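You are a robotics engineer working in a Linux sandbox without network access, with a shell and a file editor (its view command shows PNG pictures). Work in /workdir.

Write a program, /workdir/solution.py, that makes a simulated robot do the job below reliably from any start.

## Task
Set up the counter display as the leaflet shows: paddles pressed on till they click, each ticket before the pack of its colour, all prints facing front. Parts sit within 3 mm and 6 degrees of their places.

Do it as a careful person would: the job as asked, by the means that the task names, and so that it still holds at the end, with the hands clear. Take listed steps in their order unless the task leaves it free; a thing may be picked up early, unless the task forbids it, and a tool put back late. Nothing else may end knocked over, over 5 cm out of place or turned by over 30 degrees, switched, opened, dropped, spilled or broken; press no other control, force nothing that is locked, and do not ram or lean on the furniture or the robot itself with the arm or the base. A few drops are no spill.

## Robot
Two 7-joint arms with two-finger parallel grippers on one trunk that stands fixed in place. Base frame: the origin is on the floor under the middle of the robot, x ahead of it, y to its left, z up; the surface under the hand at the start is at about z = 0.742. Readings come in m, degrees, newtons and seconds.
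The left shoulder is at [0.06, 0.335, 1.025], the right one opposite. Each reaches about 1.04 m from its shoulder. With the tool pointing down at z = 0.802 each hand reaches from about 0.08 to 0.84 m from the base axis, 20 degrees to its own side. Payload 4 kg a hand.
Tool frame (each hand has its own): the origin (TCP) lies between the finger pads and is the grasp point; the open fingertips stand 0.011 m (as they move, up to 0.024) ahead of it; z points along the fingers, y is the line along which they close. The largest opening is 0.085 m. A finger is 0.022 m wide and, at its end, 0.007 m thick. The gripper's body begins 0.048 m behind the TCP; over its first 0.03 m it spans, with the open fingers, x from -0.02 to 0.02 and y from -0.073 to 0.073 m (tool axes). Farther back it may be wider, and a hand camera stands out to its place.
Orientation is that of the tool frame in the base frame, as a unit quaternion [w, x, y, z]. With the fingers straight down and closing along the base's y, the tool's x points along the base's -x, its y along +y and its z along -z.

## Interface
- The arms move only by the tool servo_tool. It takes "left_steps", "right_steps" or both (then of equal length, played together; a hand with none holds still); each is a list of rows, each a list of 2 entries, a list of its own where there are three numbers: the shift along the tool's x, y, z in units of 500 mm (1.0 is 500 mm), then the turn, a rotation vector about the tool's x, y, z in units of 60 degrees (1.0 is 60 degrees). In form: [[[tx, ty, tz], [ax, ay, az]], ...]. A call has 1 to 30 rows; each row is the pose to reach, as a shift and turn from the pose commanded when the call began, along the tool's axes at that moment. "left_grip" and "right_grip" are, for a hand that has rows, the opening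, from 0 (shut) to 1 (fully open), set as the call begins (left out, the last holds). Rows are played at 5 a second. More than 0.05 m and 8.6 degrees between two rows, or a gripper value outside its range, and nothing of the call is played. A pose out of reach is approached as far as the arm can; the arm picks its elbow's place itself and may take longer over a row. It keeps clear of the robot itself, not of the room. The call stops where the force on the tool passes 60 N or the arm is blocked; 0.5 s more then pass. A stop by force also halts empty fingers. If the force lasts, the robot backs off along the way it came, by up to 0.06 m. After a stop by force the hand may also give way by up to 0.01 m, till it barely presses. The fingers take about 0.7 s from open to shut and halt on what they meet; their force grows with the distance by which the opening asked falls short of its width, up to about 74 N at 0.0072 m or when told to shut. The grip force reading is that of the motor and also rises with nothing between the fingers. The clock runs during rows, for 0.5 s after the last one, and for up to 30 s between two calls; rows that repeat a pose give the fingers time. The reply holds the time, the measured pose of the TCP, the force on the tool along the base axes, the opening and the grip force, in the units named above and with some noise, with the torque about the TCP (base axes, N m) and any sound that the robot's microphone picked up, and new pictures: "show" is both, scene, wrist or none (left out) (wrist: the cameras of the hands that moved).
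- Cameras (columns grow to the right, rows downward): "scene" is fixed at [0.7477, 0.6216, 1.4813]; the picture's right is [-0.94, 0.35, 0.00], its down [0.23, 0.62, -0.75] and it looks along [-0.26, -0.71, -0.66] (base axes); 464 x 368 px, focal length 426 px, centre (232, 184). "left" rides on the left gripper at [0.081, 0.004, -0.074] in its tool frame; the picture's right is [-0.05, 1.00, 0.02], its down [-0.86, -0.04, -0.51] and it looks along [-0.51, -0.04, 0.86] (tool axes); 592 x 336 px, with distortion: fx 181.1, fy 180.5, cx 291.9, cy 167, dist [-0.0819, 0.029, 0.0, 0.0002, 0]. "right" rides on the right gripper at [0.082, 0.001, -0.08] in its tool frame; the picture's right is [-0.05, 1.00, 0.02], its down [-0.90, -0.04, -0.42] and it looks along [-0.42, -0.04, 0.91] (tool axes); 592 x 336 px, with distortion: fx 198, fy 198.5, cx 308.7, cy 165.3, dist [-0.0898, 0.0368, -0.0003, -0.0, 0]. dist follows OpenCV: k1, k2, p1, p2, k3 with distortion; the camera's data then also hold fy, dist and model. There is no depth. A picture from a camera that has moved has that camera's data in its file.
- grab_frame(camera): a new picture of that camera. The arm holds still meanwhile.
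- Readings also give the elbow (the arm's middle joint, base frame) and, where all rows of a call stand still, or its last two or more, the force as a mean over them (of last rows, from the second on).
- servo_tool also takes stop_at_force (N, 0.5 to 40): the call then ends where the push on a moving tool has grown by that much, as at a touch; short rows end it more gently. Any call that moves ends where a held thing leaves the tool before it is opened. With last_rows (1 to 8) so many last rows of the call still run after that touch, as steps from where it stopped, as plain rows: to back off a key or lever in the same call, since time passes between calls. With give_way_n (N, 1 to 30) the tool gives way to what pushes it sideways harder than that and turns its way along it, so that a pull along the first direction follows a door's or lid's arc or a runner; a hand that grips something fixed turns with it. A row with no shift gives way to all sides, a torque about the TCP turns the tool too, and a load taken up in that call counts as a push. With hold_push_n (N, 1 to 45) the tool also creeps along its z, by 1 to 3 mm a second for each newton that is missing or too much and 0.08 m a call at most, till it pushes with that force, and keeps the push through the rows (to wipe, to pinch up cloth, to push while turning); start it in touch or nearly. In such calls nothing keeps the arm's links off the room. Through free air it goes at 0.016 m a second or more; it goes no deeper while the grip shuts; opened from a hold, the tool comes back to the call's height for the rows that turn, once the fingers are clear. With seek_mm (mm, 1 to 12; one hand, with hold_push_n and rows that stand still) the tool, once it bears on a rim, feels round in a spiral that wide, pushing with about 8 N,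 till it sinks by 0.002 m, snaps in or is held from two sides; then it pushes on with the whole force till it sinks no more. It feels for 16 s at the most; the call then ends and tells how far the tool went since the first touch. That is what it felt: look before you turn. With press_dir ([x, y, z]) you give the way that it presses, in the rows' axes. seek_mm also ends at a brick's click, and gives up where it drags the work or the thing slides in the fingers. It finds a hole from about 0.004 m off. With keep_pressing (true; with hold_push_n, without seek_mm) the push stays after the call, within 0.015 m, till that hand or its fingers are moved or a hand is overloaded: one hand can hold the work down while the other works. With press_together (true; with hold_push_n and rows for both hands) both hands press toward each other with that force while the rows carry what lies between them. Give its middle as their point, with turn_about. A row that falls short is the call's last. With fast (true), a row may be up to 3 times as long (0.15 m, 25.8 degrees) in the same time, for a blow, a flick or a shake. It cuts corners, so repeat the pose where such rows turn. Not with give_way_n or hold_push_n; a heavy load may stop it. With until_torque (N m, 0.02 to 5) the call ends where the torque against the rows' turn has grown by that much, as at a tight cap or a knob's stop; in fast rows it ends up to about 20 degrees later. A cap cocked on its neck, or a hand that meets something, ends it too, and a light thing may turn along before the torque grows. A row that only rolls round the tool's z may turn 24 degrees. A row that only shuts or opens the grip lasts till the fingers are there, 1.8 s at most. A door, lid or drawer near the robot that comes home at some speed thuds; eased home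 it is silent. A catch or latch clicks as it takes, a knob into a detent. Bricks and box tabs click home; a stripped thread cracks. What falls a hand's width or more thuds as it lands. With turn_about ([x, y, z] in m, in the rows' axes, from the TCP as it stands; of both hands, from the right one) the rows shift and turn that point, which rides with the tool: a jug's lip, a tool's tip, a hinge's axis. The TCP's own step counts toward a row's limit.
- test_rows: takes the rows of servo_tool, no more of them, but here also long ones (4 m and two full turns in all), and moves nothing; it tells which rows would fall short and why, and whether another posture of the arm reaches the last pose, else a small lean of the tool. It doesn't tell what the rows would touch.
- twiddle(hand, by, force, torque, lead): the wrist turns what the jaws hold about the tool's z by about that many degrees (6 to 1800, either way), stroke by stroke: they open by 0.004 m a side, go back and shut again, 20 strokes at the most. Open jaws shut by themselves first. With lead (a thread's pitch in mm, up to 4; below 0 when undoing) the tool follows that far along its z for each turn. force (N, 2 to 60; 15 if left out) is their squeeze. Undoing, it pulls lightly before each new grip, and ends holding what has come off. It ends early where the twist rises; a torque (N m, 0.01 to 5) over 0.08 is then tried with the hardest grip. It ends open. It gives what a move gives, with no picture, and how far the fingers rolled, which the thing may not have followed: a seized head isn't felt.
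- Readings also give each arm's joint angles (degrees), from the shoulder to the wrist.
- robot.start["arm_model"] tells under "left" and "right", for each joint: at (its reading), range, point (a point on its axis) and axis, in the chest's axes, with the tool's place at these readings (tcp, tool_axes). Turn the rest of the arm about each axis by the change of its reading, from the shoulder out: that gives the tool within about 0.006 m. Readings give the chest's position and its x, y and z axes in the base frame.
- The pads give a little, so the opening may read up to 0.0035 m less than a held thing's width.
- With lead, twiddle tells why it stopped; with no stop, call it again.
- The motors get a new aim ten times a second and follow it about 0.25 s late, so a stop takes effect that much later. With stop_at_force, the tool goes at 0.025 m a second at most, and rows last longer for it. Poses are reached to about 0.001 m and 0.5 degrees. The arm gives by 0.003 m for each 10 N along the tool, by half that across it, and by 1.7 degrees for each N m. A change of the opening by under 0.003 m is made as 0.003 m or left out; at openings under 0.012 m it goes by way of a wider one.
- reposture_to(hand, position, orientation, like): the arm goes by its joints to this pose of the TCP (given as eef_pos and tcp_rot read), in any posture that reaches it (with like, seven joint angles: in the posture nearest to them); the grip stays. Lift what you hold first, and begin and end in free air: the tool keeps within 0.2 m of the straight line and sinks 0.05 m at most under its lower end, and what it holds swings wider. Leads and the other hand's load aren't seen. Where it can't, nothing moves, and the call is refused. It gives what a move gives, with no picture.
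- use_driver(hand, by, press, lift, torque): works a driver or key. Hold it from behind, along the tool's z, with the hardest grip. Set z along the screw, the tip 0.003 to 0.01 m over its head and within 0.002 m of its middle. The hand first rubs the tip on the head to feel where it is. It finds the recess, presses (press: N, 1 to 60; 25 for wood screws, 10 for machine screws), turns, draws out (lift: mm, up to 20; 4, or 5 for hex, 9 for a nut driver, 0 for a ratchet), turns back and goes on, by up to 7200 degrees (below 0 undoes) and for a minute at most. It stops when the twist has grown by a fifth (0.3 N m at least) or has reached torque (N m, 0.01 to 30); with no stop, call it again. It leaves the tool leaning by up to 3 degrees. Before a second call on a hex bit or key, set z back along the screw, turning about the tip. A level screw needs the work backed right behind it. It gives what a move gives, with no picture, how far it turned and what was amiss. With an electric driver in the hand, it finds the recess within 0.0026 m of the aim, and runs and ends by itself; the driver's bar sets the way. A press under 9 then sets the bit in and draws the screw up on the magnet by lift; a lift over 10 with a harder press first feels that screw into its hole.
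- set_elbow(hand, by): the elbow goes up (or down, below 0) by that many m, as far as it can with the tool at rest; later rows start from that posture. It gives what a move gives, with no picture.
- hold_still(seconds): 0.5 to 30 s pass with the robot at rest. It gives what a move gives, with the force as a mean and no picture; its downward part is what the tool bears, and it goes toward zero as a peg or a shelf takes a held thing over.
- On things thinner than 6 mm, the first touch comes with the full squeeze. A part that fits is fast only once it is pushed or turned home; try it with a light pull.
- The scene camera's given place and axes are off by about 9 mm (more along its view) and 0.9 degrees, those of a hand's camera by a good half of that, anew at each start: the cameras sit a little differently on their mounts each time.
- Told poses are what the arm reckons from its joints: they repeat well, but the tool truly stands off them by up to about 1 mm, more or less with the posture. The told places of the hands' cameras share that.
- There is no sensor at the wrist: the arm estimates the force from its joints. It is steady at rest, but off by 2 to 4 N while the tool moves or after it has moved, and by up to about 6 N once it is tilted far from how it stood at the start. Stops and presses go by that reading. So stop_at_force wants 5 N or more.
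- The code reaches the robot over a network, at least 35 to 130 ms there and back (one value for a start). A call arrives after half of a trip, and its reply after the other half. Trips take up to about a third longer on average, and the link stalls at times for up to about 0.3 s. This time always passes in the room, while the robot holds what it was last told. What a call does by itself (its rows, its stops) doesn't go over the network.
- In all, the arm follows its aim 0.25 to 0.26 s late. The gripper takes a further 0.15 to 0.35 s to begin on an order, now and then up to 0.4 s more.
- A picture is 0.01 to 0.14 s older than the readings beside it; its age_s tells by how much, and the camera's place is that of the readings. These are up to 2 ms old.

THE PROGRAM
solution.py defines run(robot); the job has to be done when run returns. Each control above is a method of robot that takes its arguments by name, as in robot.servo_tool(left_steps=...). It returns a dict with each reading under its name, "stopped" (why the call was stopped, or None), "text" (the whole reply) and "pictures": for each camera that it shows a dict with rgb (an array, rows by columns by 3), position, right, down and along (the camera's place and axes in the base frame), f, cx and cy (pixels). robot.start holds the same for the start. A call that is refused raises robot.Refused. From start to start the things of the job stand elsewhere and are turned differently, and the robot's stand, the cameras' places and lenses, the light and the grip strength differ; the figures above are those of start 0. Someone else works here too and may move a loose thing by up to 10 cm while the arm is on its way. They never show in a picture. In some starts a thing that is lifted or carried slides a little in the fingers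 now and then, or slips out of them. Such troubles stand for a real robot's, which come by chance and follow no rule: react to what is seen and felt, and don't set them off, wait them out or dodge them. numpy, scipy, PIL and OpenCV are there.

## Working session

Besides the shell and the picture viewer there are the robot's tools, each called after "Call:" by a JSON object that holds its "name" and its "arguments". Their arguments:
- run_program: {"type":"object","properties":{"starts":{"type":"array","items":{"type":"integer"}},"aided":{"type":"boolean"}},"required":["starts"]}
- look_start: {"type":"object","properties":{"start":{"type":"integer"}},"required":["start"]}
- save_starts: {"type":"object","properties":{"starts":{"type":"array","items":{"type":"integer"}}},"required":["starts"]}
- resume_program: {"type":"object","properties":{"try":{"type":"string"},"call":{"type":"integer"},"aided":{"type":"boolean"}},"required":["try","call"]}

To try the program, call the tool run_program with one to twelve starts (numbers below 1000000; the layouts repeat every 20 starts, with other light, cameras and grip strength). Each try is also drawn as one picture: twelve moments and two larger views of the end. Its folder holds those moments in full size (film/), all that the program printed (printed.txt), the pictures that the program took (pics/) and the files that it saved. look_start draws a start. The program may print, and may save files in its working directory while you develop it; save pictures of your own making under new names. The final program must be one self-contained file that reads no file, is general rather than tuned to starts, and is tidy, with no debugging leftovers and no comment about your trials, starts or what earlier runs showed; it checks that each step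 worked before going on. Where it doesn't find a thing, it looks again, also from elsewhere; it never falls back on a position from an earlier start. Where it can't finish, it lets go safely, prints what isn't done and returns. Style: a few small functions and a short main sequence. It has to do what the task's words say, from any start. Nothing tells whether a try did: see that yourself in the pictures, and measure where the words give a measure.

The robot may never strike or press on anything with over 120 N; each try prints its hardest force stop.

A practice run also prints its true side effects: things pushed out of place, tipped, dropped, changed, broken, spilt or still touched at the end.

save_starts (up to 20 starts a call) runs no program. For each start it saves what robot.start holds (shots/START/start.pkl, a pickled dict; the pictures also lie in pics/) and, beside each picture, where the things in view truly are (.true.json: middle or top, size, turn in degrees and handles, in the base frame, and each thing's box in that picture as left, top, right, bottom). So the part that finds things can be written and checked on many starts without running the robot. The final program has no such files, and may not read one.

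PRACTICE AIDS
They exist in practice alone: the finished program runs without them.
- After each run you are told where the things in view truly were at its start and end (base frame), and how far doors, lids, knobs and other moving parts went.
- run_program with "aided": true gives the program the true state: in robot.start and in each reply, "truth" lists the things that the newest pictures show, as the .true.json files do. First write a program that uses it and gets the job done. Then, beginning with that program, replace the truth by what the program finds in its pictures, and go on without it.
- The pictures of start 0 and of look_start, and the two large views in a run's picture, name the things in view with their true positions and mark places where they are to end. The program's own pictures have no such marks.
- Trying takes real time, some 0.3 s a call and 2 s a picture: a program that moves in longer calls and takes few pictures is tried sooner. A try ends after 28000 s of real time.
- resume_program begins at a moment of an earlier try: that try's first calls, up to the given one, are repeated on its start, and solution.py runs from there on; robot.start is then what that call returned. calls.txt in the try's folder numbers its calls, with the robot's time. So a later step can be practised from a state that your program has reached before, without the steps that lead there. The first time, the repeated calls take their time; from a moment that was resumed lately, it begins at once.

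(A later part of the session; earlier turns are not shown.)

```bash
cd /workdir && cat src/k_handle.py src/xdev.py src/b_models.py
```

```text
# ---------------------------------------------------------------- handling the parts

def close_on(part, place, grasp):
    """Move in from the stand-off and grip the part; a soft one only lightly."""
    arm = grasp.arm
    arm.move(place @ grasp.hold @ shift(z=-0.04))
    arm.move(place @ grasp.hold, 0.025, stop_at_force=8)
    reached = grasp.hold @ shift(z=(inv(place @ grasp.hold) @ arm.tool)[2, 3])
    opening, asked = arm.gap, max(0, grasp.width - (0.001 if part.kind.is_soft else 0.0045))
    if pad_area(part.shape, reached, grasp.width) > 0.3 * pad_area(part.shape, grasp.hold, grasp.width):
        arm.grip(asked)
        arm.empty_gap = 0 if part.kind.is_soft else asked + 0.8 * MM
        if arm.empty_gap < arm.gap < grasp.width + 0.002:
            arm.part, arm.held = part, inv(grasp.hold)
            return
        arm.grip(opening)
    arm.move(arm.tool @ STAND_OFF)
    raise Trouble(f"the fingers did not get hold of the {part.kind.name}")


def let_go(arm, opening):
    arm.part.last_seen, arm.part = arm.tool[:3, 3], None
    arm.grip(opening)
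    arm.move(arm.tool @ STAND_OFF, 0.06)


def pick(bench, part, grasp):
    arm = grasp.arm
    bench.park(bench.other(arm))
    bench.open_hand(arm, grasp.openings[0])
    bench.travel(arm, part.place @ grasp.hold @ STAND_OFF)
    place, score = confirm(bench, part, [arm.look()], part.place, (1.5, 1.5, 0.3, 0.5, 0.2, 1.5))
    log('pregrasp %.2f' % score, (inv(part.place) @ place)[:3, 3] * 1000, rotvec(inv(part.place) @ place) / DEG, where(part, place))  # DEV
    if score < 0.25 or misfit(part.shape, place, part.place) > 0.006:
        raise Trouble(f"the {part.kind.name} is not where it was")
    close_on(part, place, grasp)
    bench.note(part, None)
    arm.move(shift(z=0.03) @ arm.tool, 0.05)


def hand_over(bench, part, given, taken):
    """Pass the part from one hand to the other, which grips it anew."""
    giver, taker = given.arm, taken.arm
    place = meeting_place(bench, part, (given, taken))
    bench.travel(giver, place @ inv(giver.held))
    bench.open_hand(taker, taken.wide)
    bench.travel(taker, place @ taken.hold @ WELL_BACK)
    place = locate_held(bench, giver, look_with_both(bench, giver))
    taker.move(place @ taken.hold @ STAND_OFF, 0.06)
    close_on(part, locate_held(bench, giver, look_with_both(bench, giver)), taken)
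    let_go(giver, given.wide)
    giver.move(giver.tool @ inv(STAND_OFF) @ WELL_BACK)
    bench.park(giver)


def align(bench, arm, goal):
    """Correct the hand's pose until both cameras see the held part at the goal (in the base's frame)."""
    for _ in range(4):
        place = locate_over_base(bench, arm)
        arm.move(bench.base @ goal @ inv(place) @ arm.tool, 0.05)
        log('off %.1f' % (misfit(arm.part.shape, place, bench.base @ goal) * 1000))  # DEV
        if misfit(arm.part.shape, place, bench.base @ goal) < 0.0025:
            return


def lower(arm, depth):
    """Take the held part straight down; a rigid one that lands on a rim feels round for the way in."""
    bottom = shift(z=-depth) @ arm.tool
    arm.move(bottom, 0.012, stop_at_force=7)
    if arm.tool[2, 3] - bottom[2, 3] > 0.006 and not arm.part.kind.is_soft:
        arm.follow([arm.tool] * 3, hold_push_n=8, seek_mm=2, press_dir=(-arm.tool[2, :3]).tolist())


def put(bench, part, grasp, goal):
    """Lower the held part to its goal, and let go once it is seen to be there."""
    arm, height = grasp.arm, part.kind.guide * bench.scale + 0.004
    above = shift(z=height) @ goal
    bench.travel(arm, shift(z=0.028) @ bench.base @ above @ inv(arm.held))
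    take_watch(bench, arm, bench.base @ above)
    for nudge in [(0, 0), (0, 0), (-MM, 0), (MM, 0), (0, MM), (0, -MM)] * 2:
        align(bench, arm, above @ shift(*nudge))
        start = arm.tool
        lower(arm, height + MM)
        error = apply(inv(bench.base @ goal) @ locate_over_base(bench, arm), part.shape.corners) - part.shape.corners
        log('DOWN', error.mean(0) * 1000, abs(error).max(0) * 1000)  # DEV
        if (abs(error) < (0.0035, 0.0035, 0.0055)).all():
            return let_go(arm, min(grasp.openings[-1], grasp.width + 0.009))
        arm.move(shift(z=0.006) @ start, 0.04)
    raise Trouble(f"the {part.kind.name} does not go into its place")


def check(bench, arm, part, goal):
    """Look whether the part that has been let go sits at its goal."""
    views = look_at_base(bench, arm, part, bench.base @ goal)
    place, support = refine(views, part.shape, bench.base @ goal, [2] * 6, (4, 3, 2, 1.5), bench.bodies(part))
    log('VERIFY %.2f %.2f' % (support, likeness(views, part, place, bench.bodies(part))), (inv(bench.base @ goal) @ place)[:3, 3] * 1000, rotvec(inv(bench.base @ goal) @ place) / DEG, where(part, bench.base @ goal))  # DEV
    if support > 0.4:
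        face_up(bench, part, place, views)
    if not part.seat:
        raise Trouble(f"the {part.kind.name} does not sit in its place")


def press_home(bench, seat):
    """Press a paddle's foot down on its stud with the shut fingertips until it clicks."""
    foot = bench.base @ seat.goal @ shift(0, 19 * bench.scale, 12 * bench.scale)
    options = []
    for arm, yaw, tilt in itertools.product(bench.arms, (0, 180), (0, -8, 8)):
        tool = foot @ turn("z", yaw) @ turn("y", tilt) @ DOWN @ shift(z=-fingertip(0))
        distance, angle = apart(tool, arm.tool)
        options.append((arm.posture(shift(z=0.05) @ tool)[0] + abs(tilt) / 2 + 5 * distance + angle / 90, arm, tool))
    _, arm, tool = min(options, key=lambda option: option[0])
    bench.park(bench.other(arm))
    bench.open_hand(arm, 0)
    bench.travel(arm, shift(z=0.012) @ tool)
    arm.sounds = ""
    arm.move(tool, 0.012, stop_at_force=7)
    for force in (18, 32, 45):
        if not has_clicked(arm):
            arm.follow([arm.tool] * 10, hold_push_n=force)
    seat.has_clicked = has_clicked(arm)
    arm.move(shift(z=0.07) @ arm.tool, 0.06)
    if not seat.has_clicked:
        raise Trouble("a paddle has not clicked")


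def has_clicked(arm):
    return "snap" in arm.sounds or "click" in arm.sounds


def set_down(bench, arm):
    """Free the hand: lower what it holds on to a clear spot of the counter beside the base."""
    middle = apply(arm.tool @ arm.held, arm.part.shape.middle)
    for x, y, yaw in itertools.product((0, -0.08, 0.08), (-0.15, 0.135), range(0, 360, 45)):
        tool = shift(*apply(bench.base, (x, y, 0))) @ turn("z", yaw) @ shift(*-middle) @ arm.tool
        tool = shift(z=bench.table - lowest(arm.bodies(tool))) @ tool
        if bench.is_clear(arm, tool, 0.008) and bench.route(arm, shift(z=0.04) @ tool):
            bench.travel(arm, shift(z=0.04) @ tool)
            break
    arm.move(shift(z=bench.table - lowest(arm.bodies(arm.tool))) @ arm.tool, 0.02, stop_at_force=7)
    let_go(arm, arm.gap + 0.009)


# ---------------------------------------------------------------- the job

def fill(bench, seat):
    """Take a part of the right kind to the seat."""
    parts = [part for part in bench.parts if part.kind is seat.kind and not part.seat]
    for part in parts:
        if not part.front_known:
            inspect(bench, part)
    part, grasps, goal = plan(bench, parts, seat)
    bench.concern, part.tried = part, (*part.tried, *grasps)
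    pick(bench, part, grasps[0])
    for given, taken in zip(grasps, grasps[1:]):
        hand_over(bench, part, given, taken)
    arm = grasps[-1].arm
    arm.sounds = ""
    put(bench, part, grasps[-1], goal)
    seat.has_clicked = seat.kind is PADDLE and has_clicked(arm)
    check(bench, arm, part, goal)
    bench.concern = None


def carry_on(bench):
    """Put right what the last setback has left, and fill the open seats in their order."""
    for arm in bench.arms:
        if arm.part:
            bench.park(bench.other(arm))
            set_down(bench, arm)
    if bench.concern:
        survey(bench, bench.concern.last_seen)
        bench.concern = None
    while bench.open_seats():
        for part in bench.parts:
            if part.place is None:
                search(bench, part)
        for seat in bench.open_seats()[:1]:
            if any(part.seat is seat for part in bench.parts):
                press_home(bench, seat)
            else:
                fill(bench, seat)


def attempt(step, bench, tries):
    """Run a step, again after each setback."""
    for _ in range(tries):
        try:
            step(bench)
            return True
        except Trouble as trouble:
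            log('TROUBLE', trouble)  # DEV
            print("Setback:", trouble)
    return False


def stand_clear(bench):
    for arm in bench.arms:
        if arm.part:
            set_down(bench, arm)
    for arm in bench.arms:
        bench.park(arm)


def run(robot):
    bench = Bench(robot)
    hook(bench)  # DEV
    if not attempt(get_ready, bench, 2):
        return print("Not done: the display has not been started.")
    attempt(carry_on, bench, 8)
    attempt(stand_clear, bench, 3)
    missing = [seat.kind.name for seat in bench.open_seats()]
    print("Not done: " + ", ".join(missing) if missing else "The display is set up.")

import pickle,time,os
np.set_printoptions(precision=1,suppress=True,linewidth=250)
DEV={'calls':0,'truth':[],'views':[]}
def log(*a): open('log.txt','a').write('%d '%DEV['calls']+' '.join(' '.join(map(str,a)).split()).replace('[ ','[')+'\n')
def extra(r):
    return ' | '.join(l for l in r['text'].splitlines() if 'joints allow' not in l and not l.startswith(('left_','right_','clock','chest','truth')))[:300]
def where(part,place=None):
    place=part.place if place is None else place;c=apply(place,part.shape.middle)
    T=[t for t in DEV['truth'] if part.kind.name.split()[-1] in t['name'] and 'board' not in t['name'] and 'centre' in t]
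    if not T: return 'at %s %.0f'%(c*1000,heading(place))
    t=min(T,key=lambda t:norm(c-t['centre']))
    return 'TRUE-this %s yaw %.0f tilt %s'%((t['centre']-c)*1000,(t['yaw']+90*(part.kind is DIVIDER)-heading(place)+180)%360-180,'%s/%.0f'%(t['tilt'],np.arccos(min(1,place[2,2]))/DEG))
class Spy:
    def __init__(s,r): s.r=r;s.start=r.start;s.Refused=r.Refused
    def __getattr__(s,n):
        def f(**k):
            r=getattr(s.r,n)(**k);DEV['calls']+=1
            if n=='grab_frame' and r.get('truth'): DEV['truth']=r['truth']
            if 'hold_push_n' in k: open('push.txt','a').write(r['text'].split('truth')[0]+'\n\n')
            return r
        return f
def hook(bench):
    bench.robot=Spy(bench.robot);DEV['bench']=bench
    for a in bench.arms: a.robot=bench.robot
    ol=Arm.look
    def look(s,*k):
        v=ol(s,*k);b=bench
        with open('views.pkl','ab') as f: pickle.dump(dict(call=DEV['calls'],side=s.side,lens={k:x for k,x in v.lens.items() if k!='rgb'},base=b.base,scale=b.scale,leaflet=b.leaflet,parts=[(p.kind.name,p.place,p.seat and b.seats.index(p.seat),p.last_seen) for p in b.parts],arms={a.side:dict(tool=a.tool,gap=a.gap,elbow=a.elbow,joints=a.joints,mount=a.mount,mount_error=a.mount_error,grey=a.grey,held=a.held,part=a.part and b.parts.index(a.part)) for a in b.arms},truth=DEV['truth']),f)
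        return v
    Arm.look=look


# ---------------------------------------------------------------- the kit and the hand, in mm
# Each part stands on z = 0 and is gripped along y; its front is -y. The kit's scale is measured.

PACKS = {"orange": (55, 20, 82), "green": (86, 40, 78), "blue": (54, 48, 85)}
SLOT_PITCH, FIRST_SLOT = 32, -112
DIVIDER_Y, FENCE_Y, TICKET_Y, SIGN_Y, PACK_FRONT_Y = 4.7, -65.8, -91.8, 87.1, -47.0
DECK_HEIGHT, BOARD_HEIGHT, HOLDER_HEIGHT = 11.5, 8, 10
POSTS = (-80, 80)
TOOTH_COLOUR = (0.93, 1, 1.05)
PACK_PRINTS = ((-1, 1, 0.87, 1, 1), (-1, 0.7, 0.6, 0.85, 0.3), (-1, 0.45, 0.2, 0.5, 0.5),
               (1, 0.75, 0.5, 0.87, 0.2), (1, 0.62, 0.08, 0.39, 1))
TICKET_PRINTS = (-1, 0.84, 0.31, 0.7, 1), (-1, 0.76, 0.76, 0.92, 0.2)
SIGN_PRINTS = (-1, 0.68, 0.4, 0.85, 0.6), (-1, 0.55, 0.15, 0.3, 0.25)


@dataclass(eq=False)
class Kind:
    name: str
    colour: str
    solids: list
    grips: list         # (closing axis, point between the pads, width)
    guide: float        # height of what guides it into its seat
    prints: tuple = ()  # (face: -1 front or 1 back; width, bottom and top as shares of the face; paleness)
    is_soft: bool = False


def pack(colour):
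    width, depth, height = PACKS[colour]
    grips = [(axis, (0, 0, z), size) for axis, size in (("y", depth), ("x", width)) for z in (height - 14, 14)]
    grips += [(axis, (side * (width / 2 - 14), 0, height / 2), size)
              for axis, size in (("y", depth), ("z", height)) for side in (-1, 1)]
    return Kind(f"{colour} pack", colour, [box(span(0, width), span(0, depth), (0, height))], grips, 52, PACK_PRINTS, True)


def ticket(colour):
    grips = [("y", (0, 0, 35), 3.2), ("y", (0, 0, 9), 3.2), ("x", (0, 0, 16), 46), ("z", (0, 0, 22), 44)]
    return Kind(f"{colour} ticket", colour, [box((-23, 23), (-1.6, 1.6), (0, 44))], grips, 14, TICKET_PRINTS)


DIVIDER = Kind("divider", "white",
               [[(x, y, z) for y in (-2, 2) for x, z in
                 ((-64, 0), (64, 0), (64, 56), (30.5, 56), (-57, 40.2), (-61.5, 37), (-64, 32))]],
               [("y", (x, 0, z), 4) for x, z in ((0, 39), (22, 43), (48, 44), (-22, 35), (-48, 20), (0, 12), (48, 12))]
               + [("z", (44, 0, 28), 56)], 16)
PADDLE = Kind("paddle", "yellow",
              [box((-15, 15), (-2, 2), (0, 50))] + walls((-15, 15), (2, 30), span(0, 12.6), span(16, 12.6), (0, 12)),
              [("y", (0, 0, 36), 4), ("y", (0, 14, 6), 32), ("x", (0, 0, 36), 30), ("x", (0, 14, 6), 30)], 10)
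FENCE = Kind("fence", "white", [np.r_[box((-120, 120), (-2, 2), (0, 32.5)), box((-116.5, 116.5), (-2, 2), [36])]],
             [(axis, (x, 0, 18), width) for axis, width in (("y", 4), ("z", 36)) for x in (0, -45, 45, -90, 90)], 16)
SIGN = Kind("sign", "red", [box((-110, 110), (-2, 2), (100, 162))] + [rod(x, 0, 3.7, (0, 100)) for x in POSTS],
            [("y", (x, 0, 142), 4) for x in (0, -45, 45, -90, 90)] + [("x", (x, 0, 72), 7.4) for x in POSTS]
            + [("z", (x, 0, 131), 62) for x in (0, -45, 45)],
            28, SIGN_PRINTS)
LEAFLET_FACE = shift(z=3 * MM) @ turn("x", -30)
LEAFLET = Shape([apply(LEAFLET_FACE, box((-210, 210), (0, 1), (0, 300)) * MM)], 1, 6 * MM)
PLAN_PANEL = (105, 198), (38, 62)


def lanes(order):
    """For packs in this order: the dividers' x, and each lane's colour, middle x and stud y."""
    widths = [SLOT_PITCH * np.ceil(PACKS[colour][0] / SLOT_PITCH) for colour in order]
    borders = FIRST_SLOT + np.cumsum([0] + widths)
    return borders, [(colour, border + width / 2, PACKS[colour][1] - 27.75)
                     for colour, border, width in zip(order, borders, widths)]


def base_solids(order=()):
    slots = [span(FIRST_SLOT + SLOT_PITCH * k, 7.2) for k in range(8)]
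    teeth = np.r_[-124.6, np.ravel(slots), 124.6].reshape(-1, 2)
    solids = [box((-134.5, 134.5), (-99.7, 99.7), (-9, 0))]
    solids += [box(xs, ys, (0, 15.4)) for xs in teeth for ys in ((-58.6, -48.8), (58.2, 68))]
    solids += walls(span(0, 251.5), (-72.3, -58.6), span(0, 242.4), span(FENCE_Y, 6.5), (0, 14.6))
    solids += [rod(x, SIGN_Y, 8.85, (0, 28.1)) for x in POSTS]
    for _, x, stud_y in lanes(order)[1]:
        solids += walls(span(x, 55.6), span(TICKET_Y, 11.9), span(x, 49), span(TICKET_Y, 5.8), (0, 13.4))
        solids.append(box(span(x, 11.2), span(stud_y, 11.2), (0, 8.8)))
    return solids


def fingertip(gap):
    """How far the fingertips stand ahead of the TCP at this opening."""
    return np.sqrt(0.0575 ** 2 - (gap / 2 - 0.0057) ** 2) - 0.033


@lru_cache(None)
def hand_shape(gap):
    """Fingers, palm, camera and wrist in the tool's frame."""
    y, z = gap / 2 / MM, fingertip(gap) / MM
    finger = [box((-11, 11), (y, y + 7.5), (z - 38, z)),
              np.r_[box((-8, 8), (y + 6, y + 9), [z - 14]), box((-8, 8), (y + 2, y + 14), (z - 38, z - 20))],
              np.r_[box((-19.5, 19.5), (y + 1, y + 14), [z - 39]), box((-19.5, 19.5), (6, 20), [-78])],
              np.r_[box((-14, 14), (y + 14, y + 31), [z - 45]), box((-14, 14), (45, 70), [-72 - y / 3])]]
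    body = [box((-32, 32), (-40, 40), (-140, -63)), box((-65, 70), (-50, 50), (-310, -125))]
    return Shape(finger + [solid * (1, -1, 1) for solid in finger] + body, MM, 8 * MM)


CAMERA_HOUSING = Shape([box((55, 112), (-30, 30), (-115, -60)), box((40, 112), (-48, 48), (-210, -115))], MM, 8 * MM)


def hand_bodies(tool, gap):
    return [(hand_shape(round(gap, 3)), tool), (CAMERA_HOUSING, tool)]
```

```bash
cd /workdir && cat src/g_survey.py src/g_tumbled.py
```

```text
# ---------------------------------------------------------------- finding the parts

STANDING, LYING = (2, 2, 0.3, 2, 0.3, 3), (3, 3, 3, 5, 5, 5)    # how free a fit is, in mm and degrees


def resting(shape, rotation):
    """The pose of the shape turned so, centred on the origin and resting on z = 0."""
    return shift(*-apply(rotation, shape.middle)[:2], -apply(rotation, shape.corners)[:, 2].min()) @ rotation


def likeness(views, part, place, blockers):
    """Whether the part's colour shows at this pose, or the bright top edge of a clear part; from 0 to 1."""
    def shades(points):
        return np.concatenate([view.shades(points, part.kind.colour, blockers) for view in views])

    if part.kind.colour in HUES:
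        like = shades(apply(place, part.shape.filling)) / 0.35
    else:
        points, outward = top_outline(part.shape, place)
        outward = np.pad(outward, ((0, 0), (0, 1))) * MM
        like = np.clip((shades(points - 1.9 * outward) - shades(points + 3 * outward)) / 0.1, 0, 1) / 0.8
    return min(1, np.nansum(like) / (np.isfinite(like).sum() + 3))


def print_evidence(views, part, place, blockers):
    """How much better the part's prints at this pose explain the views than plain faces do."""
    low, high = part.shape.solids[0][[0, -1]]
    x, z = (shares.ravel() for shares in np.meshgrid(np.linspace(0.05, 0.95, 19), np.linspace(0.05, 0.95, 19)))
    total, most = 0, 1e-6
    for side in (-1, 1) if part.kind.prints else ():
        points = apply(place, low + (high - low) * np.c_[x, np.full_like(x, side > 0), z])
        printed = sum(level * (face == side) * (abs(x - 0.5) < width / 2) * (bottom < z) * (z < top)
                      for face, width, bottom, top, level in part.kind.prints)
        most = max(most, printed @ printed)
        for view in views:
            facing = unit(view.camera[:3, 3] - points.mean(0)) @ place[:3, 1] * side
            colours = view.values(view.rgb, points, blockers) / view.arm.grey
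            if facing > 0.2 and np.isfinite(colours).mean() > 0.2:
                pale = colours.min(1) / (colours.max(1) + 1e-6)
                plain = min(np.nanpercentile(pale, 20), 0.6)
                total += (facing - 0.2) * np.nansum(printed * (2 * np.clip((pale - plain) / (0.9 - plain), 0, 1) - printed))
    return total / most


def face_up(bench, part, place, views):
    """Record the part at this pose, turned round or over if its prints say so."""
    poses = [place @ turned for turned in part.shape.turns if part.has_tumbled or turned[2, 2] > 0.9]
    evidence = np.array([print_evidence(views, part, turned, bench.bodies(part)) for turned in poses])
    evidence[0] += 0.25 * part.front_known
    bench.note(part, poses[evidence.argmax()])
    part.front_known = not part.kind.prints or (evidence > evidence.max() - 0.2).sum() == 1
    if part.kind.prints: log('   prints', evidence * 100)  # DEV


def standing_candidates(bench, part, views, middle, radius):
    """Poses at which the views may show such a part as it is supplied, the likeliest first."""
    shape, reach = part.shape, radius + norm(part.shape.size) / 2
    layers = Layers(views, part.kind.colour, middle - reach, middle + reach, 1.5 * MM)
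    yaws = np.arange(0, 360 if part.kind in (DIVIDER, PADDLE) else 180, min(10, 0.3 / norm(shape.size[:2])))
    rolls = (0, 90, -90) if part.kind is PADDLE else (0,)
    scored = [entry for roll in rolls for floor in bench.floors
              for entry in scan(layers, shape, resting(shape, turn("y", roll)), floor, yaws, 1)]
    return distinct([entry for entry in scored if entry[0] > 0.35], 50)


def overlaps(points, bodies, within=MM, share=0.25):
    return any((body.distance(apply(inv(at), points)) < within).mean() > share for body, at in bodies)


def blockers_of(bench, part, place):
    return bench.bodies(part) + [(part.holder, place)] * part.stands_on_edge(place)


def confirm(bench, part, views, place, spread=STANDING):
    """The fitted pose of a resting part near this one, and how well the views bear it out."""
    blockers = blockers_of(bench, part, place)
    place, support = refine(views, part.shape, place, spread, (4, 3, 2, 1.5), blockers)
    is_taken = overlaps(apply(place, part.shape.filling), bench.bodies(part))
    return place, 0 if is_taken else support * likeness(views, part, place, blockers)


def best_fit(bench, part, views, places, spread, odds=itertools.repeat(1)):
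    """The best fit to any of these poses, each with its odds: (pose, score)."""
    fits = [(None, 0, 0)]
    for place, chance in zip(places, odds):
        place, score = confirm(bench, part, views, place, spread)
        if score > 0 and lowest([(part.shape, place)]) > bench.table - 0.005:
            fits.append((place, np.sqrt(score * agreement(views, part, place, blockers_of(bench, part, place))), chance))
    return max(fits, key=lambda entry: entry[1] * entry[2])[:2]


def find_standing(bench, part, views, places):
    """The part at one of the likeliest of these poses that are still free, on the board or else on the table."""
    free = (place for place in places if not overlaps(apply(place, part.shape.filling), bench.bodies()))
    places = [shift(z=floor - lowest([(part.shape, place)])) @ place
              for place in itertools.islice(free, 2) for floor in bench.floors]
    return best_fit(bench, part, views, places, STANDING, itertools.cycle((1, 0.88)))


def find_lying(bench, part, views, places):
    """The part near one of these poses, whichever way up fits best; in doubt, upright."""
    place, score = best_fit(bench, part, views, places, LYING)
    places = [place @ turned for turned in part.shape.turns if score]
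    return best_fit(bench, part, views, places, LYING, [1 + 0.05 * place[2, 2] for place in places])


def identify(bench, views, middle, parts):
    """Look for these parts in views round a point, the largest first."""
    standing = {}
    for part in sorted(parts, key=lambda part: -norm(part.shape.size)):
        if part.kind not in standing:
            standing[part.kind] = standing_candidates(bench, part, views, middle, 0.22)
        place, score = find_standing(bench, part, views, standing[part.kind])
        log('   standing', part.kind.name, '%.2f' % score, place is not None and where(part, place))  # DEV
        has_moved = part.last_seen is not None
        if has_moved or score < 0.65:
            lying = find_lying(bench, part, views, tumbled_candidates(bench, part, views, middle) + [place] * bool(score))
            log('   lying', part.kind.name, '%.2f' % lying[1], lying[1] and where(part, lying[0]))  # DEV
            if lying[1] > score + 0.06:
                place, score = lying
        part.searches += 1
        if score > max(0.38, 0.52 - 0.015 * part.searches):
            part.has_tumbled, part.front_known = has_moved and not part.stands_on_edge(place), False
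            face_up(bench, part, place, views)
            log('   found', part.kind.name, '%.2f sure %s' % (score, part.front_known), where(part))  # DEV


def look_round(bench, arm, middle):
    """Views of a region from five sides."""
    bench.park(bench.other(arm))
    bench.open_hand(arm)
    views = []
    for yaw in range(0, 281, 70):
        tool = arm.gaze(middle, yaw * arm.outward, 0.31, 15)
        if bench.can_reach(arm, tool):
            bench.travel(arm, tool)
            views.append(arm.look())
    return views


def inspect(bench, part):
    """Look at a part's faces from low down until it is clear which is its front."""
    middle = apply(part.place, part.shape.middle)
    arm, views = bench.nearest_arm(middle), []
    bench.park(bench.other(arm))
    bench.open_hand(arm)
    for yaw in heading(part.place) + np.array([90, -90, 55, -55, 125, -125]):
        tool = arm.raised(arm.gaze(middle, yaw, 0.24, 15, 0.1), bench.base[2, 3] + CROSSING_HEIGHT)
        if not part.front_known and bench.can_reach(arm, tool):
            bench.travel(arm, tool)
            views.append(arm.look())
            face_up(bench, part, part.place, views)


def survey(bench, point):
    """Look round a point: check what should be there, and seek what is missing."""
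    middle, half_seen = np.r_[point[:2], bench.table + 0.03], {}
    views = look_round(bench, bench.nearest_arm(middle), middle)
    if views and norm(middle - bench.base[:3, 3]) < 0.3:
        follow_base(bench, views, bench.bodies()[1:])
    for part in bench.parts:
        if part.place is not None and norm(part.last_seen - middle) < 0.2 and not (part.seat and part.seat.has_clicked):
            place, score = confirm(bench, part, views, part.place)
            log('   confirm', part.kind.name, bool(part.seat), '%.2f' % score, where(part, place))  # DEV
            if part.seat and score > 0.2:
                place = half_seen[part] = part.place
            bench.note(part, place if score > 0.35 else None)
    identify(bench, views, middle, [part for part in bench.parts if part.place is None])
    for part, place in half_seen.items():
        if part.place is None:
            bench.note(part, place)


def search(bench, part):
    """Look for a lost part all over the counter, first near where it was last seen."""
    start = bench.board(part.side) if part.last_seen is None else part.last_seen
    points = [bench.board(side) + (ahead, 0, 0) for side in (-1.2, -0.4, 0.4, 1.2) for ahead in (-0.12, 0.08)]
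    for point in [start] + sorted(points, key=lambda point: norm(point - start)):
        survey(bench, point)
        if part.place is not None:
            return
    raise Trouble(f"the {part.kind.name} was not found")


# ---------------------------------------------------------------- finding parts that have fallen

DIRECTIONS = 16


class Sketch:
    """The straight edges of a view beside which a colour shows, for rating very many poses quickly."""

    def __init__(self, view, colour):
        lens = view.lens
        matrix = np.array([[lens["f"], 0, lens["cx"]], [0, lens.get("fy", lens["f"]), lens["cy"]], [0, 0, 1]])
        image = cv2.undistort(np.dstack([view.rgb, view.colour_map(colour)]), matrix, np.array(lens["dist"], float))
        self.eye, self.projection, self.shade = view.camera[:3, 3], matrix @ inv(view.camera)[:3], image[..., 3]
        finder = cv2.createLineSegmentDetector(cv2.LSD_REFINE_STD, 1.0)
        found = [finder.detect(np.uint8(image[..., channel]))[0] for channel in (0, 2)]
        lines = np.vstack([lines for lines in found if lines is not None] + [np.zeros((0, 1, 4))]).reshape(-1, 2, 2)
        beside = lookup(cv2.dilate(self.shade, np.ones((5, 5)))[None], 0, lines.mean(1)) > 0.5
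        self.lines = lines[beside & (norm(lines[:, 1] - lines[:, 0], axis=1) > 5)]
        blank = np.ones((DIRECTIONS, *self.shade.shape), np.uint8)
        for (a, b), side in itertools.product(self.lines, (-1, 0, 1)):
            cv2.line(blank[(direction(b - a) + side) % DIRECTIONS], np.int32(a + 0.5), np.int32(b + 0.5), 0)
        self.nearness = np.array([1 / (1 + cv2.distanceTransform(one, cv2.DIST_L2, 3).clip(0, 99) ** 2 / 5) for one in blank])

    def pixels(self, points):
        projected = apply(self.projection, points)
        return projected[..., :2] / np.maximum(projected[..., 2:], 0.01)

    def follows(self, ends):
        """How well lines in the room follow the sketch's, and their lengths in pixels."""
        a, b = np.moveaxis(self.pixels(ends), -2, 0)
        layer = direction(b - a)
        return sum(lookup(self.nearness, layer, a + (b - a) * k / 8) for k in (1, 3, 5, 7)) / 4, norm(b - a, axis=-1)

    def rates(self, shape, places):
        """How well the shape matches the sketch at each of a stack of poses."""
        def placed(points):
            return np.tensordot(places[:, :3, :3], points, (2, 1)).transpose(0, 2, 1) + places[:, None, :3, 3]

        ends, faces = shape.long_edges
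        eyes = np.einsum("nij,ni->nj", places[:, :3, :3], self.eye - places[:, :3, 3])
        shows = (np.tensordot(eyes, faces, (1, 2)) > (faces * ends[:, :1]).sum(2)).any(2)
        good, length = self.follows(placed(ends.reshape(-1, 3)).reshape(len(places), -1, 2, 3))
        weight = shows * np.sqrt(length)
        coloured = lookup(self.shade[None], 0, self.pixels(placed(shape.filling[:12]))) > 0.4
        return (good * weight).sum(1) / (weight.sum(1) + 1) * (0.5 + coloured.mean(1))


def direction(steps):
    return np.int32(np.arctan2(steps[..., 1], steps[..., 0]) / np.pi * DIRECTIONS + DIRECTIONS) % DIRECTIONS


def lookup(layers, layer, pixels):
    column, row = (np.clip(pixels[..., k] + 0.5, 0, layers.shape[2 - k] - 1).astype(int) for k in (0, 1))
    return layers[layer, row, column]


def lines_in_room(sketches, middle, table, shortest):
    """The sketches' lines, each raised to the heights at which the other sketches bear it out best."""
    heights = np.array(list(itertools.product(table + np.arange(0, 0.17, 0.004), repeat=2)))[..., None]
    found = []
    for sketch in sketches:
        for line in sketch.lines:
            rays = np.c_[line, (1, 1)] @ inv(sketch.projection[:, :3]).T
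            ends = sketch.eye + rays * (heights - sketch.eye[2]) / np.minimum(rays[:, 2:], -1e-3)
            length = norm(ends[:, 1] - ends[:, 0], axis=1)
            ends = ends[(length > shortest) & (norm(ends.mean(1) - middle, axis=1) < 0.28)]
            if len(ends) and length[0] > 0.6 * shortest:
                score = sum(other.follows(ends)[0] for other in sketches if other is not sketch) + np.zeros(len(ends))
                found.append((score.max() * length[0] ** 0.2, ends[score.argmax()]))
    return [ends for _, ends in sorted(found, key=lambda entry: -entry[0])]


def along(ends):
    """A pose at a line's first end whose x runs along it."""
    x = unit(ends[1] - ends[0])
    y = unit(np.cross(x, (0.36, 0.48, 0.8)))
    return pose(ends[0], np.column_stack([x, y, np.cross(x, y)]))


def tumbled_candidates(bench, part, views, middle):
    """Poses, turned any way, at which the views may show such a part, the likeliest first."""
    shape, bodies, sketches = part.shape, bench.bodies(part), [Sketch(view, part.kind.colour) for view in views]
    lines = lines_in_room(sketches, middle, bench.table, 0.22 * shape.size.max())
    lines = [ends for ends in lines if not overlaps(np.linspace(*ends, 8), bodies, 2.5 * MM, 0.7)][:60]
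    rolls = np.array([turn("x", roll) for roll in range(0, 360, 12)])
    edges = [(norm(ends[1] - ends[0]), rolls @ inv(along(ends[::way]))) for ends in shape.long_edges[0] for way in (1, -1)]
    scored = []
    for ends in lines:
        places = np.concatenate([along(ends[::way]) @ rolled for way in (1, -1) for length, rolled in edges
                                 if length > min(0.8 * norm(ends[1] - ends[0]), 0.9 * shape.size.max())])
        places = places[(places[:, 2, :3] @ shape.corners.T).min(1) + places[:, 2, 3] > bench.table - 0.007]
        if len(places):
            scores = sum(sketch.rates(shape, places) for sketch in sketches)
            scored += [(scores[k], places[k] @ shift(*shape.middle)) for k in np.argsort(-scores)[:12]]
    polished = [polish(sketches, shape, place @ shift(*-shape.middle)) for place in distinct(scored, 60)]
    return distinct([entry for entry in polished if not overlaps(apply(entry[1], shape.filling), bodies)], 12, 0.004, 8)


def polish(sketches, shape, place):
    """The best-rated pose that a shrinking random search finds near this one: (score, pose)."""
    chance = np.random.default_rng(0)
    for size in (4, 3, 2, 1.5, 1):
        steps = chance.normal(0, size * MM, (100, 6)) * (np.arange(100) > 0)[:, None]
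        moves = np.tile(np.eye(4), (100, 1, 1))
        moves[:, :3, :3] = Rotation.from_rotvec(steps[:, 3:] * 2 / np.sqrt(shape.size @ shape.size - shape.size ** 2)).as_matrix()
        moves[:, :3, 3] = steps[:, :3] + shape.middle
        places = place @ moves @ shift(*-shape.middle)
        scores = sum(sketch.rates(shape, places) for sketch in sketches)
        place = places[scores.argmax()]
    return scores.max(), place
```

```bash
cd /workdir && cat src/c_vision.py src/d_search.py
```

```text
# ---------------------------------------------------------------- pictures and model fitting

HUES = {"red": (0, 17), "orange": (21, 11), "yellow": (48, 14), "green": (138, 28), "blue": (216, 18)}


def colour_map(rgb, grey, colour):
    if colour not in HUES:
        return np.clip(0.6 * np.log((rgb / grey).min(2) + 0.05) + 0.45, 0, 1)
    hue, saturation, value = cv2.split(cv2.cvtColor(rgb / grey, cv2.COLOR_RGB2HSV))
    saturation += 0.15 * np.clip((rgb[..., :2].min(2) - 240) / 10, 0, 1)
    middle, width = HUES[colour]
    pale = 0.2 if colour in ("green", "blue") else 0.45
    return (np.clip(3 - 2 * abs((hue - middle + 180) % 360 - 180) / width, 0, 1)
            * np.clip((saturation - pale) / 0.15, 0, 1) * np.clip(value / 0.15 - 1, 0, 1))


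class View:
    """One picture of a hand camera, with what is needed to project into it."""

    def __init__(self, arm, picture, other_hand=()):
        self.arm, self.lens, self.other_hand, self.maps = arm, picture, other_hand, {}
        self.rgb = cv2.GaussianBlur(np.asarray(picture["rgb"], np.float32), (0, 0), 0.5)
        axes = np.column_stack([picture[key] for key in ("right", "down", "along")])
        self.told = pose(picture["position"], Rotation.from_matrix(axes).as_matrix())
        self.tool, self.hand = arm.tool, hand_shape(round(arm.gap, 3))

    @property
    def camera(self):
        return self.told @ self.arm.mount_error

    def pixels(self, points):
        """Pixels of points given in the camera's frame."""
        depth = np.maximum(points[..., 2], 0.01)
        x, y = points[..., 0] / depth, points[..., 1] / depth
        k1, k2, p1, p2, k3 = self.lens.get("dist", np.zeros(5))
        r2 = np.minimum(x * x + y * y, 2.2)
        gain = 1 + r2 * (k1 + r2 * (k2 + r2 * k3))
        u = x * gain + 2 * p1 * x * y + p2 * (r2 + 2 * x * x)
        v = y * gain + 2 * p2 * x * y + p1 * (r2 + 2 * y * y)
        lens = self.lens
        return np.stack([lens["f"] * u + lens["cx"], lens.get("fy", lens["f"]) * v + lens["cy"]], -1)

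    def frames(self, points, margin=4):
        """Which of the points (camera frame) fall within the picture."""
        pixels = self.pixels(points)
        inside = (pixels > margin) & (pixels < np.array(self.rgb.shape[1::-1]) - 1 - margin)
        return inside.all(-1) & (norm(points[..., :2], axis=-1) < 1.45 * points[..., 2])

    def sees(self, points, blockers=()):
        """Which of the points (camera frame) neither the hands nor the blockers (shape, pose) hide."""
        seen = self.frames(points)
        for shape, place in [(self.hand, self.tool), *self.other_hand, *blockers]:
            into = inv(place) @ self.camera
            seen[seen] = ~shape.hides(into[:3, 3], apply(into, points[seen]))
        return seen

    def values(self, image, points, blockers=()):
        """The image's values at points in the room; NaN where they do not show."""
        local = apply(inv(self.camera), points)
        values = sample(image, self.pixels(local)[None])[0]
        values[~self.sees(local, blockers)] = np.nan
        return values

    def shades(self, points, colour, blockers=()):
        return self.values(self.colour_map(colour), points, blockers)

    def colour_map(self, colour):
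        """How much each pixel looks like the colour, from 0 to 1."""
        key = colour, *self.arm.grey
        if key not in self.maps:
            self.maps[key] = colour_map(self.rgb, self.arm.grey, colour)
        return self.maps[key]

    def edges(self, shape, relative, blockers):
        """Indices of the shape's edge samples that show, at this pose in the camera's frame."""
        eye = inv(relative)[:3, 3]
        rays = eye - shape.points
        one, two = (rays * shape.one).sum(1) > 0, (rays * shape.two).sum(1) > 0
        sharp = (shape.one * shape.two).sum(1) < 0.8
        index = np.flatnonzero((one != two) | (one & sharp))
        index = index[self.sees(apply(relative, shape.points[index]), blockers)]
        return index[~shape.hides(eye, shape.points[index])]

    def match(self, shape, relative, index, reach):
        """Seek a picture edge within reach pixels across each sample: pixel, normal, offset, strength, length."""
        points = apply(relative, shape.points[index])
        pixels = self.pixels(points)
        along = self.pixels(points + shape.tangents[index] @ relative[:3, :3].T) - pixels
        length, along = norm(along, axis=1), unit(along)
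        normal = along[:, ::-1] * (1, -1)
        steps = np.arange(-reach - 1, reach + 1.1, 0.5)
        line = pixels[:, None] + steps[:, None] * normal[:, None]
        profile = sum(sample(self.rgb, line + side * along[:, None]) for side in (-1.2, 0, 1.2)) / 3
        slope = norm(profile[:, 2:] - profile[:, :-2], axis=2)
        before, peak, after = slope[:, :-2], slope[:, 1:-1], slope[:, 2:]
        offsets = steps[2:-2] + 0.25 * (after - before) / np.maximum(2 * peak - before - after, 1e-6)
        peak = peak * ((peak >= before) & (peak > after) & (peak > 3.5))
        best = np.arange(len(index)), np.argmax(np.sqrt(peak) * np.exp(-(steps[2:-2] / reach) ** 2), 1)
        return pixels, normal, np.where(peak[best] > 0, offsets[best], reach), peak[best], length


def sample(image, pixels):
    """The image's values at a 2-D array of pixels."""
    if not pixels.size:
        return np.zeros(pixels.shape[:-1] + image.shape[2:])
    return cv2.remap(image, pixels.astype(np.float32), None, cv2.INTER_CUBIC, borderMode=cv2.BORDER_REPLICATE)


def fit(sights, relatives, spread, reaches):
    """Adjust parameters until the model's edges lie on those of the pictures.

    sights lists (view, shape, blockers); relatives(x) gives each shape's pose in its camera's frame;
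    spread is how far each parameter is expected to be from zero.
    Returns the parameters and the share of the visible edges that the pictures bear out.
    """
    spread = np.asarray(spread, float)
    x = np.zeros(len(spread))
    for reach in reaches:
        now = np.array(relatives(x))
        rates = np.array([np.array(relatives(x + step)) - now for step in np.diag(spread) * 1e-3]) * 1e3
        rows = []
        for k, (view, shape, blockers) in enumerate(sights):
            index = view.edges(shape, now[k], blockers)
            pixels, normal, *found = view.match(shape, now[k], index, reach)
            points = apply(now[k], shape.points[index])
            pull = ((view.pixels(points + 1e-5 * np.eye(3)[:, None]) - pixels) * normal).sum(2).T * 1e5
            lever = pull[:, :, None] * np.c_[shape.points[index], np.ones(len(index))][:, None]
            rows.append((lever.reshape(-1, 12) @ rates[:, k, :3].reshape(-1, 12).T, *found))
        jacobian, offset, strength, length = map(np.concatenate, zip(*rows))
        trust = np.minimum(length / 3, 1) * np.minimum(strength / 25, 1)
        step = np.zeros(len(x))
        for width in np.geomspace(reach / 2, max(0.3, reach / 8), 5):
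            weight = trust / (width ** 2 + (offset - jacobian @ step) ** 2)
            step = np.linalg.solve((jacobian.T * weight) @ jacobian + 4 * np.eye(len(x)),
                                   jacobian.T @ (weight * offset) - 4 * x / spread)
        x = x + step * spread
    agrees = (strength > 0) & (abs(offset - jacobian @ step) < 0.7)
    return x, length @ agrees / (length.sum() + 20)


# ---------------------------------------------------------------- searching the counter


class Layers:
    """Level slices through a region, each holding what the views agree on there: colour and edge direction."""

    def __init__(self, views, colour, low, high, cell):
        self.cell, self.slices = cell, {}
        self.grid = np.stack(np.meshgrid(*(np.arange(a, b, cell) for a, b in zip(low[:2], high[:2]))), -1)
        self.images = [(view, np.dstack([view.rgb, view.colour_map(colour)])) for view in views]

    def at(self, height):
        level = round(height / (2 * MM))
        if level not in self.slices:
            self.slices[level] = self.slice(level * 2 * MM)
        return self.slices[level]

    def slice(self, height):
        size = self.grid.shape[1::-1]
        coarse = cv2.resize(self.grid, (size[0] // 4, size[1] // 4))
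        points = np.dstack([coarse, np.full(coarse.shape[:2], height)])
        total, count = np.zeros((*self.grid.shape[:2], 3), np.float32), np.float32(0.7)
        for view, image in self.images:
            local = apply(inv(view.camera), points)
            seen = view.sees(local.reshape(-1, 3)).reshape(coarse.shape[:2]) & (norm(local, axis=2) < 0.6)
            if seen.any():
                flat = sample(image, cv2.resize(view.pixels(local), size))
                dx, dy = (cv2.Sobel(flat[..., :3], -1, *way) / 8 for way in ((1, 0), (0, 1)))
                xx, yy, xy = (np.einsum("ijk,ijk->ij", a, b) for a, b in ((dx, dx), (dy, dy), (dx, dy)))
                weight = cv2.resize(seen.astype(np.float32), size)[..., None] ** 2
                total += weight * np.dstack([flat[..., 3], (xx - yy) / (xx + yy + 100), 2 * xy / (xx + yy + 100)])
                count = count + weight
        return cv2.GaussianBlur(total / count, (0, 0), 0.5).transpose(2, 0, 1).copy()


def top_outline(shape, rest):
    """Points round the upward faces of a shape resting so, and their level outward directions."""
    one, two = shape.one @ rest[:3, :3].T, shape.two @ rest[:3, :3].T
    points = apply(rest, shape.points)
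    open_above = ~shape.hides(9 * rest[2, :3], shape.points + 0.3 * MM * (shape.one + shape.two))
    index = np.flatnonzero(((one[:, 2] > 0.35) != (two[:, 2] > 0.35)) & open_above)
    outward = unit(np.where(one[:, 2:] > 0.35, two, one)[:, :2])
    sides = np.unique(np.where(one[:, 2:] > 0.35, shape.two, shape.one)[index].round(), axis=0, return_inverse=True)[1]
    groups = [index[sides.ravel() == side] for side in np.unique(sides)]
    index = np.concatenate([group[np.linspace(0, len(group) - 0.01, np.clip(len(group), 7, 24)).astype(int)]
                            for group in groups])
    return points[index], outward[index]


def scan(layers, shape, rest, floor, yaws, colour_weight):
    """Slide and turn the resting shape over the region; the likeliest (score, pose) of each turn."""
    outline, outward = top_outline(shape, rest)
    border = int(norm(outline[:, :2], axis=1).max() / layers.cell) + 4
    rows, columns = np.array(layers.grid.shape[:2]) - 2 * border
    found = []
    for yaw in yaws:
        spin = turn("z", yaw)
        score = np.zeros((rows, columns), np.float32)
        for point, (nx, ny) in zip(apply(spin, outline), outward @ spin[:2, :2].T):
            layer = layers.at(floor + point[2])
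            terms = ((0, -1.3, colour_weight), (0, 2, -colour_weight), (1, 0, nx * nx - ny * ny), (2, 0, 2 * nx * ny))
            for channel, out, weight in terms:
                column = border + round(point[0] / layers.cell + nx * out)
                row = border + round(point[1] / layers.cell + ny * out)
                cv2.scaleAdd(layer[channel, row:row + rows, column:column + columns], float(weight), score, score)
        for _ in range(4):
            _, best, _, (column, row) = cv2.minMaxLoc(score)
            cv2.circle(score, (column, row), round(0.012 / layers.cell), -99, -1)
            found.append((best / len(outline), shift(*layers.grid[row + border, column + border], floor) @ spin @ rest))
    return found


def distinct(scored, count, distance=0.012, angle=25):
    """The best-scored poses that differ from each other."""
    kept = []
    for _, place in sorted(scored, key=lambda entry: -entry[0]):
        if not any(norm(place[:3, 3] - other[:3, 3]) < distance and apart(place, other)[1] < angle for other in kept):
            kept.append(place)
            if len(kept) == count:
                break
    return kept


def refine(views, shape, place, spread, reaches, blockers=(), pivot=None):
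    """The pose near the given one that fits the views best, and its support. spread: mm and degrees, own axes."""
    pivot = shape.middle if pivot is None else pivot

    def moved(x):
        return place @ shift(*pivot) @ twist(x) @ shift(*-pivot)

    into = np.array([inv(view.camera) for view in views])
    x, support = fit([(view, shape, blockers) for view in views], lambda x: into @ moved(x),
                     np.multiply(spread, [MM] * 3 + [DEG] * 3), reaches)
    return moved(x), support


def spot_base(view, shape, middle, radius, yaws):
    """The base's pose as this one view shows it, and its support."""
    layers = Layers([view], "white", middle - radius - 0.19, middle + radius + 0.19, 2.5 * MM)
    scored = [entry for rise in (-0.024, -0.012, 0, 0.012, 0.024)
              for entry in scan(layers, shape, np.eye(4), middle[2] + rise, yaws, 0)]
    fits = [refine([view], shape, place, (5, 5, 10, 1, 1, 3), (5, 4, 3, 2, 2)) for place in distinct(scored, 6, 0.008, 5)]
    return max(fits, key=lambda entry: entry[1])
```

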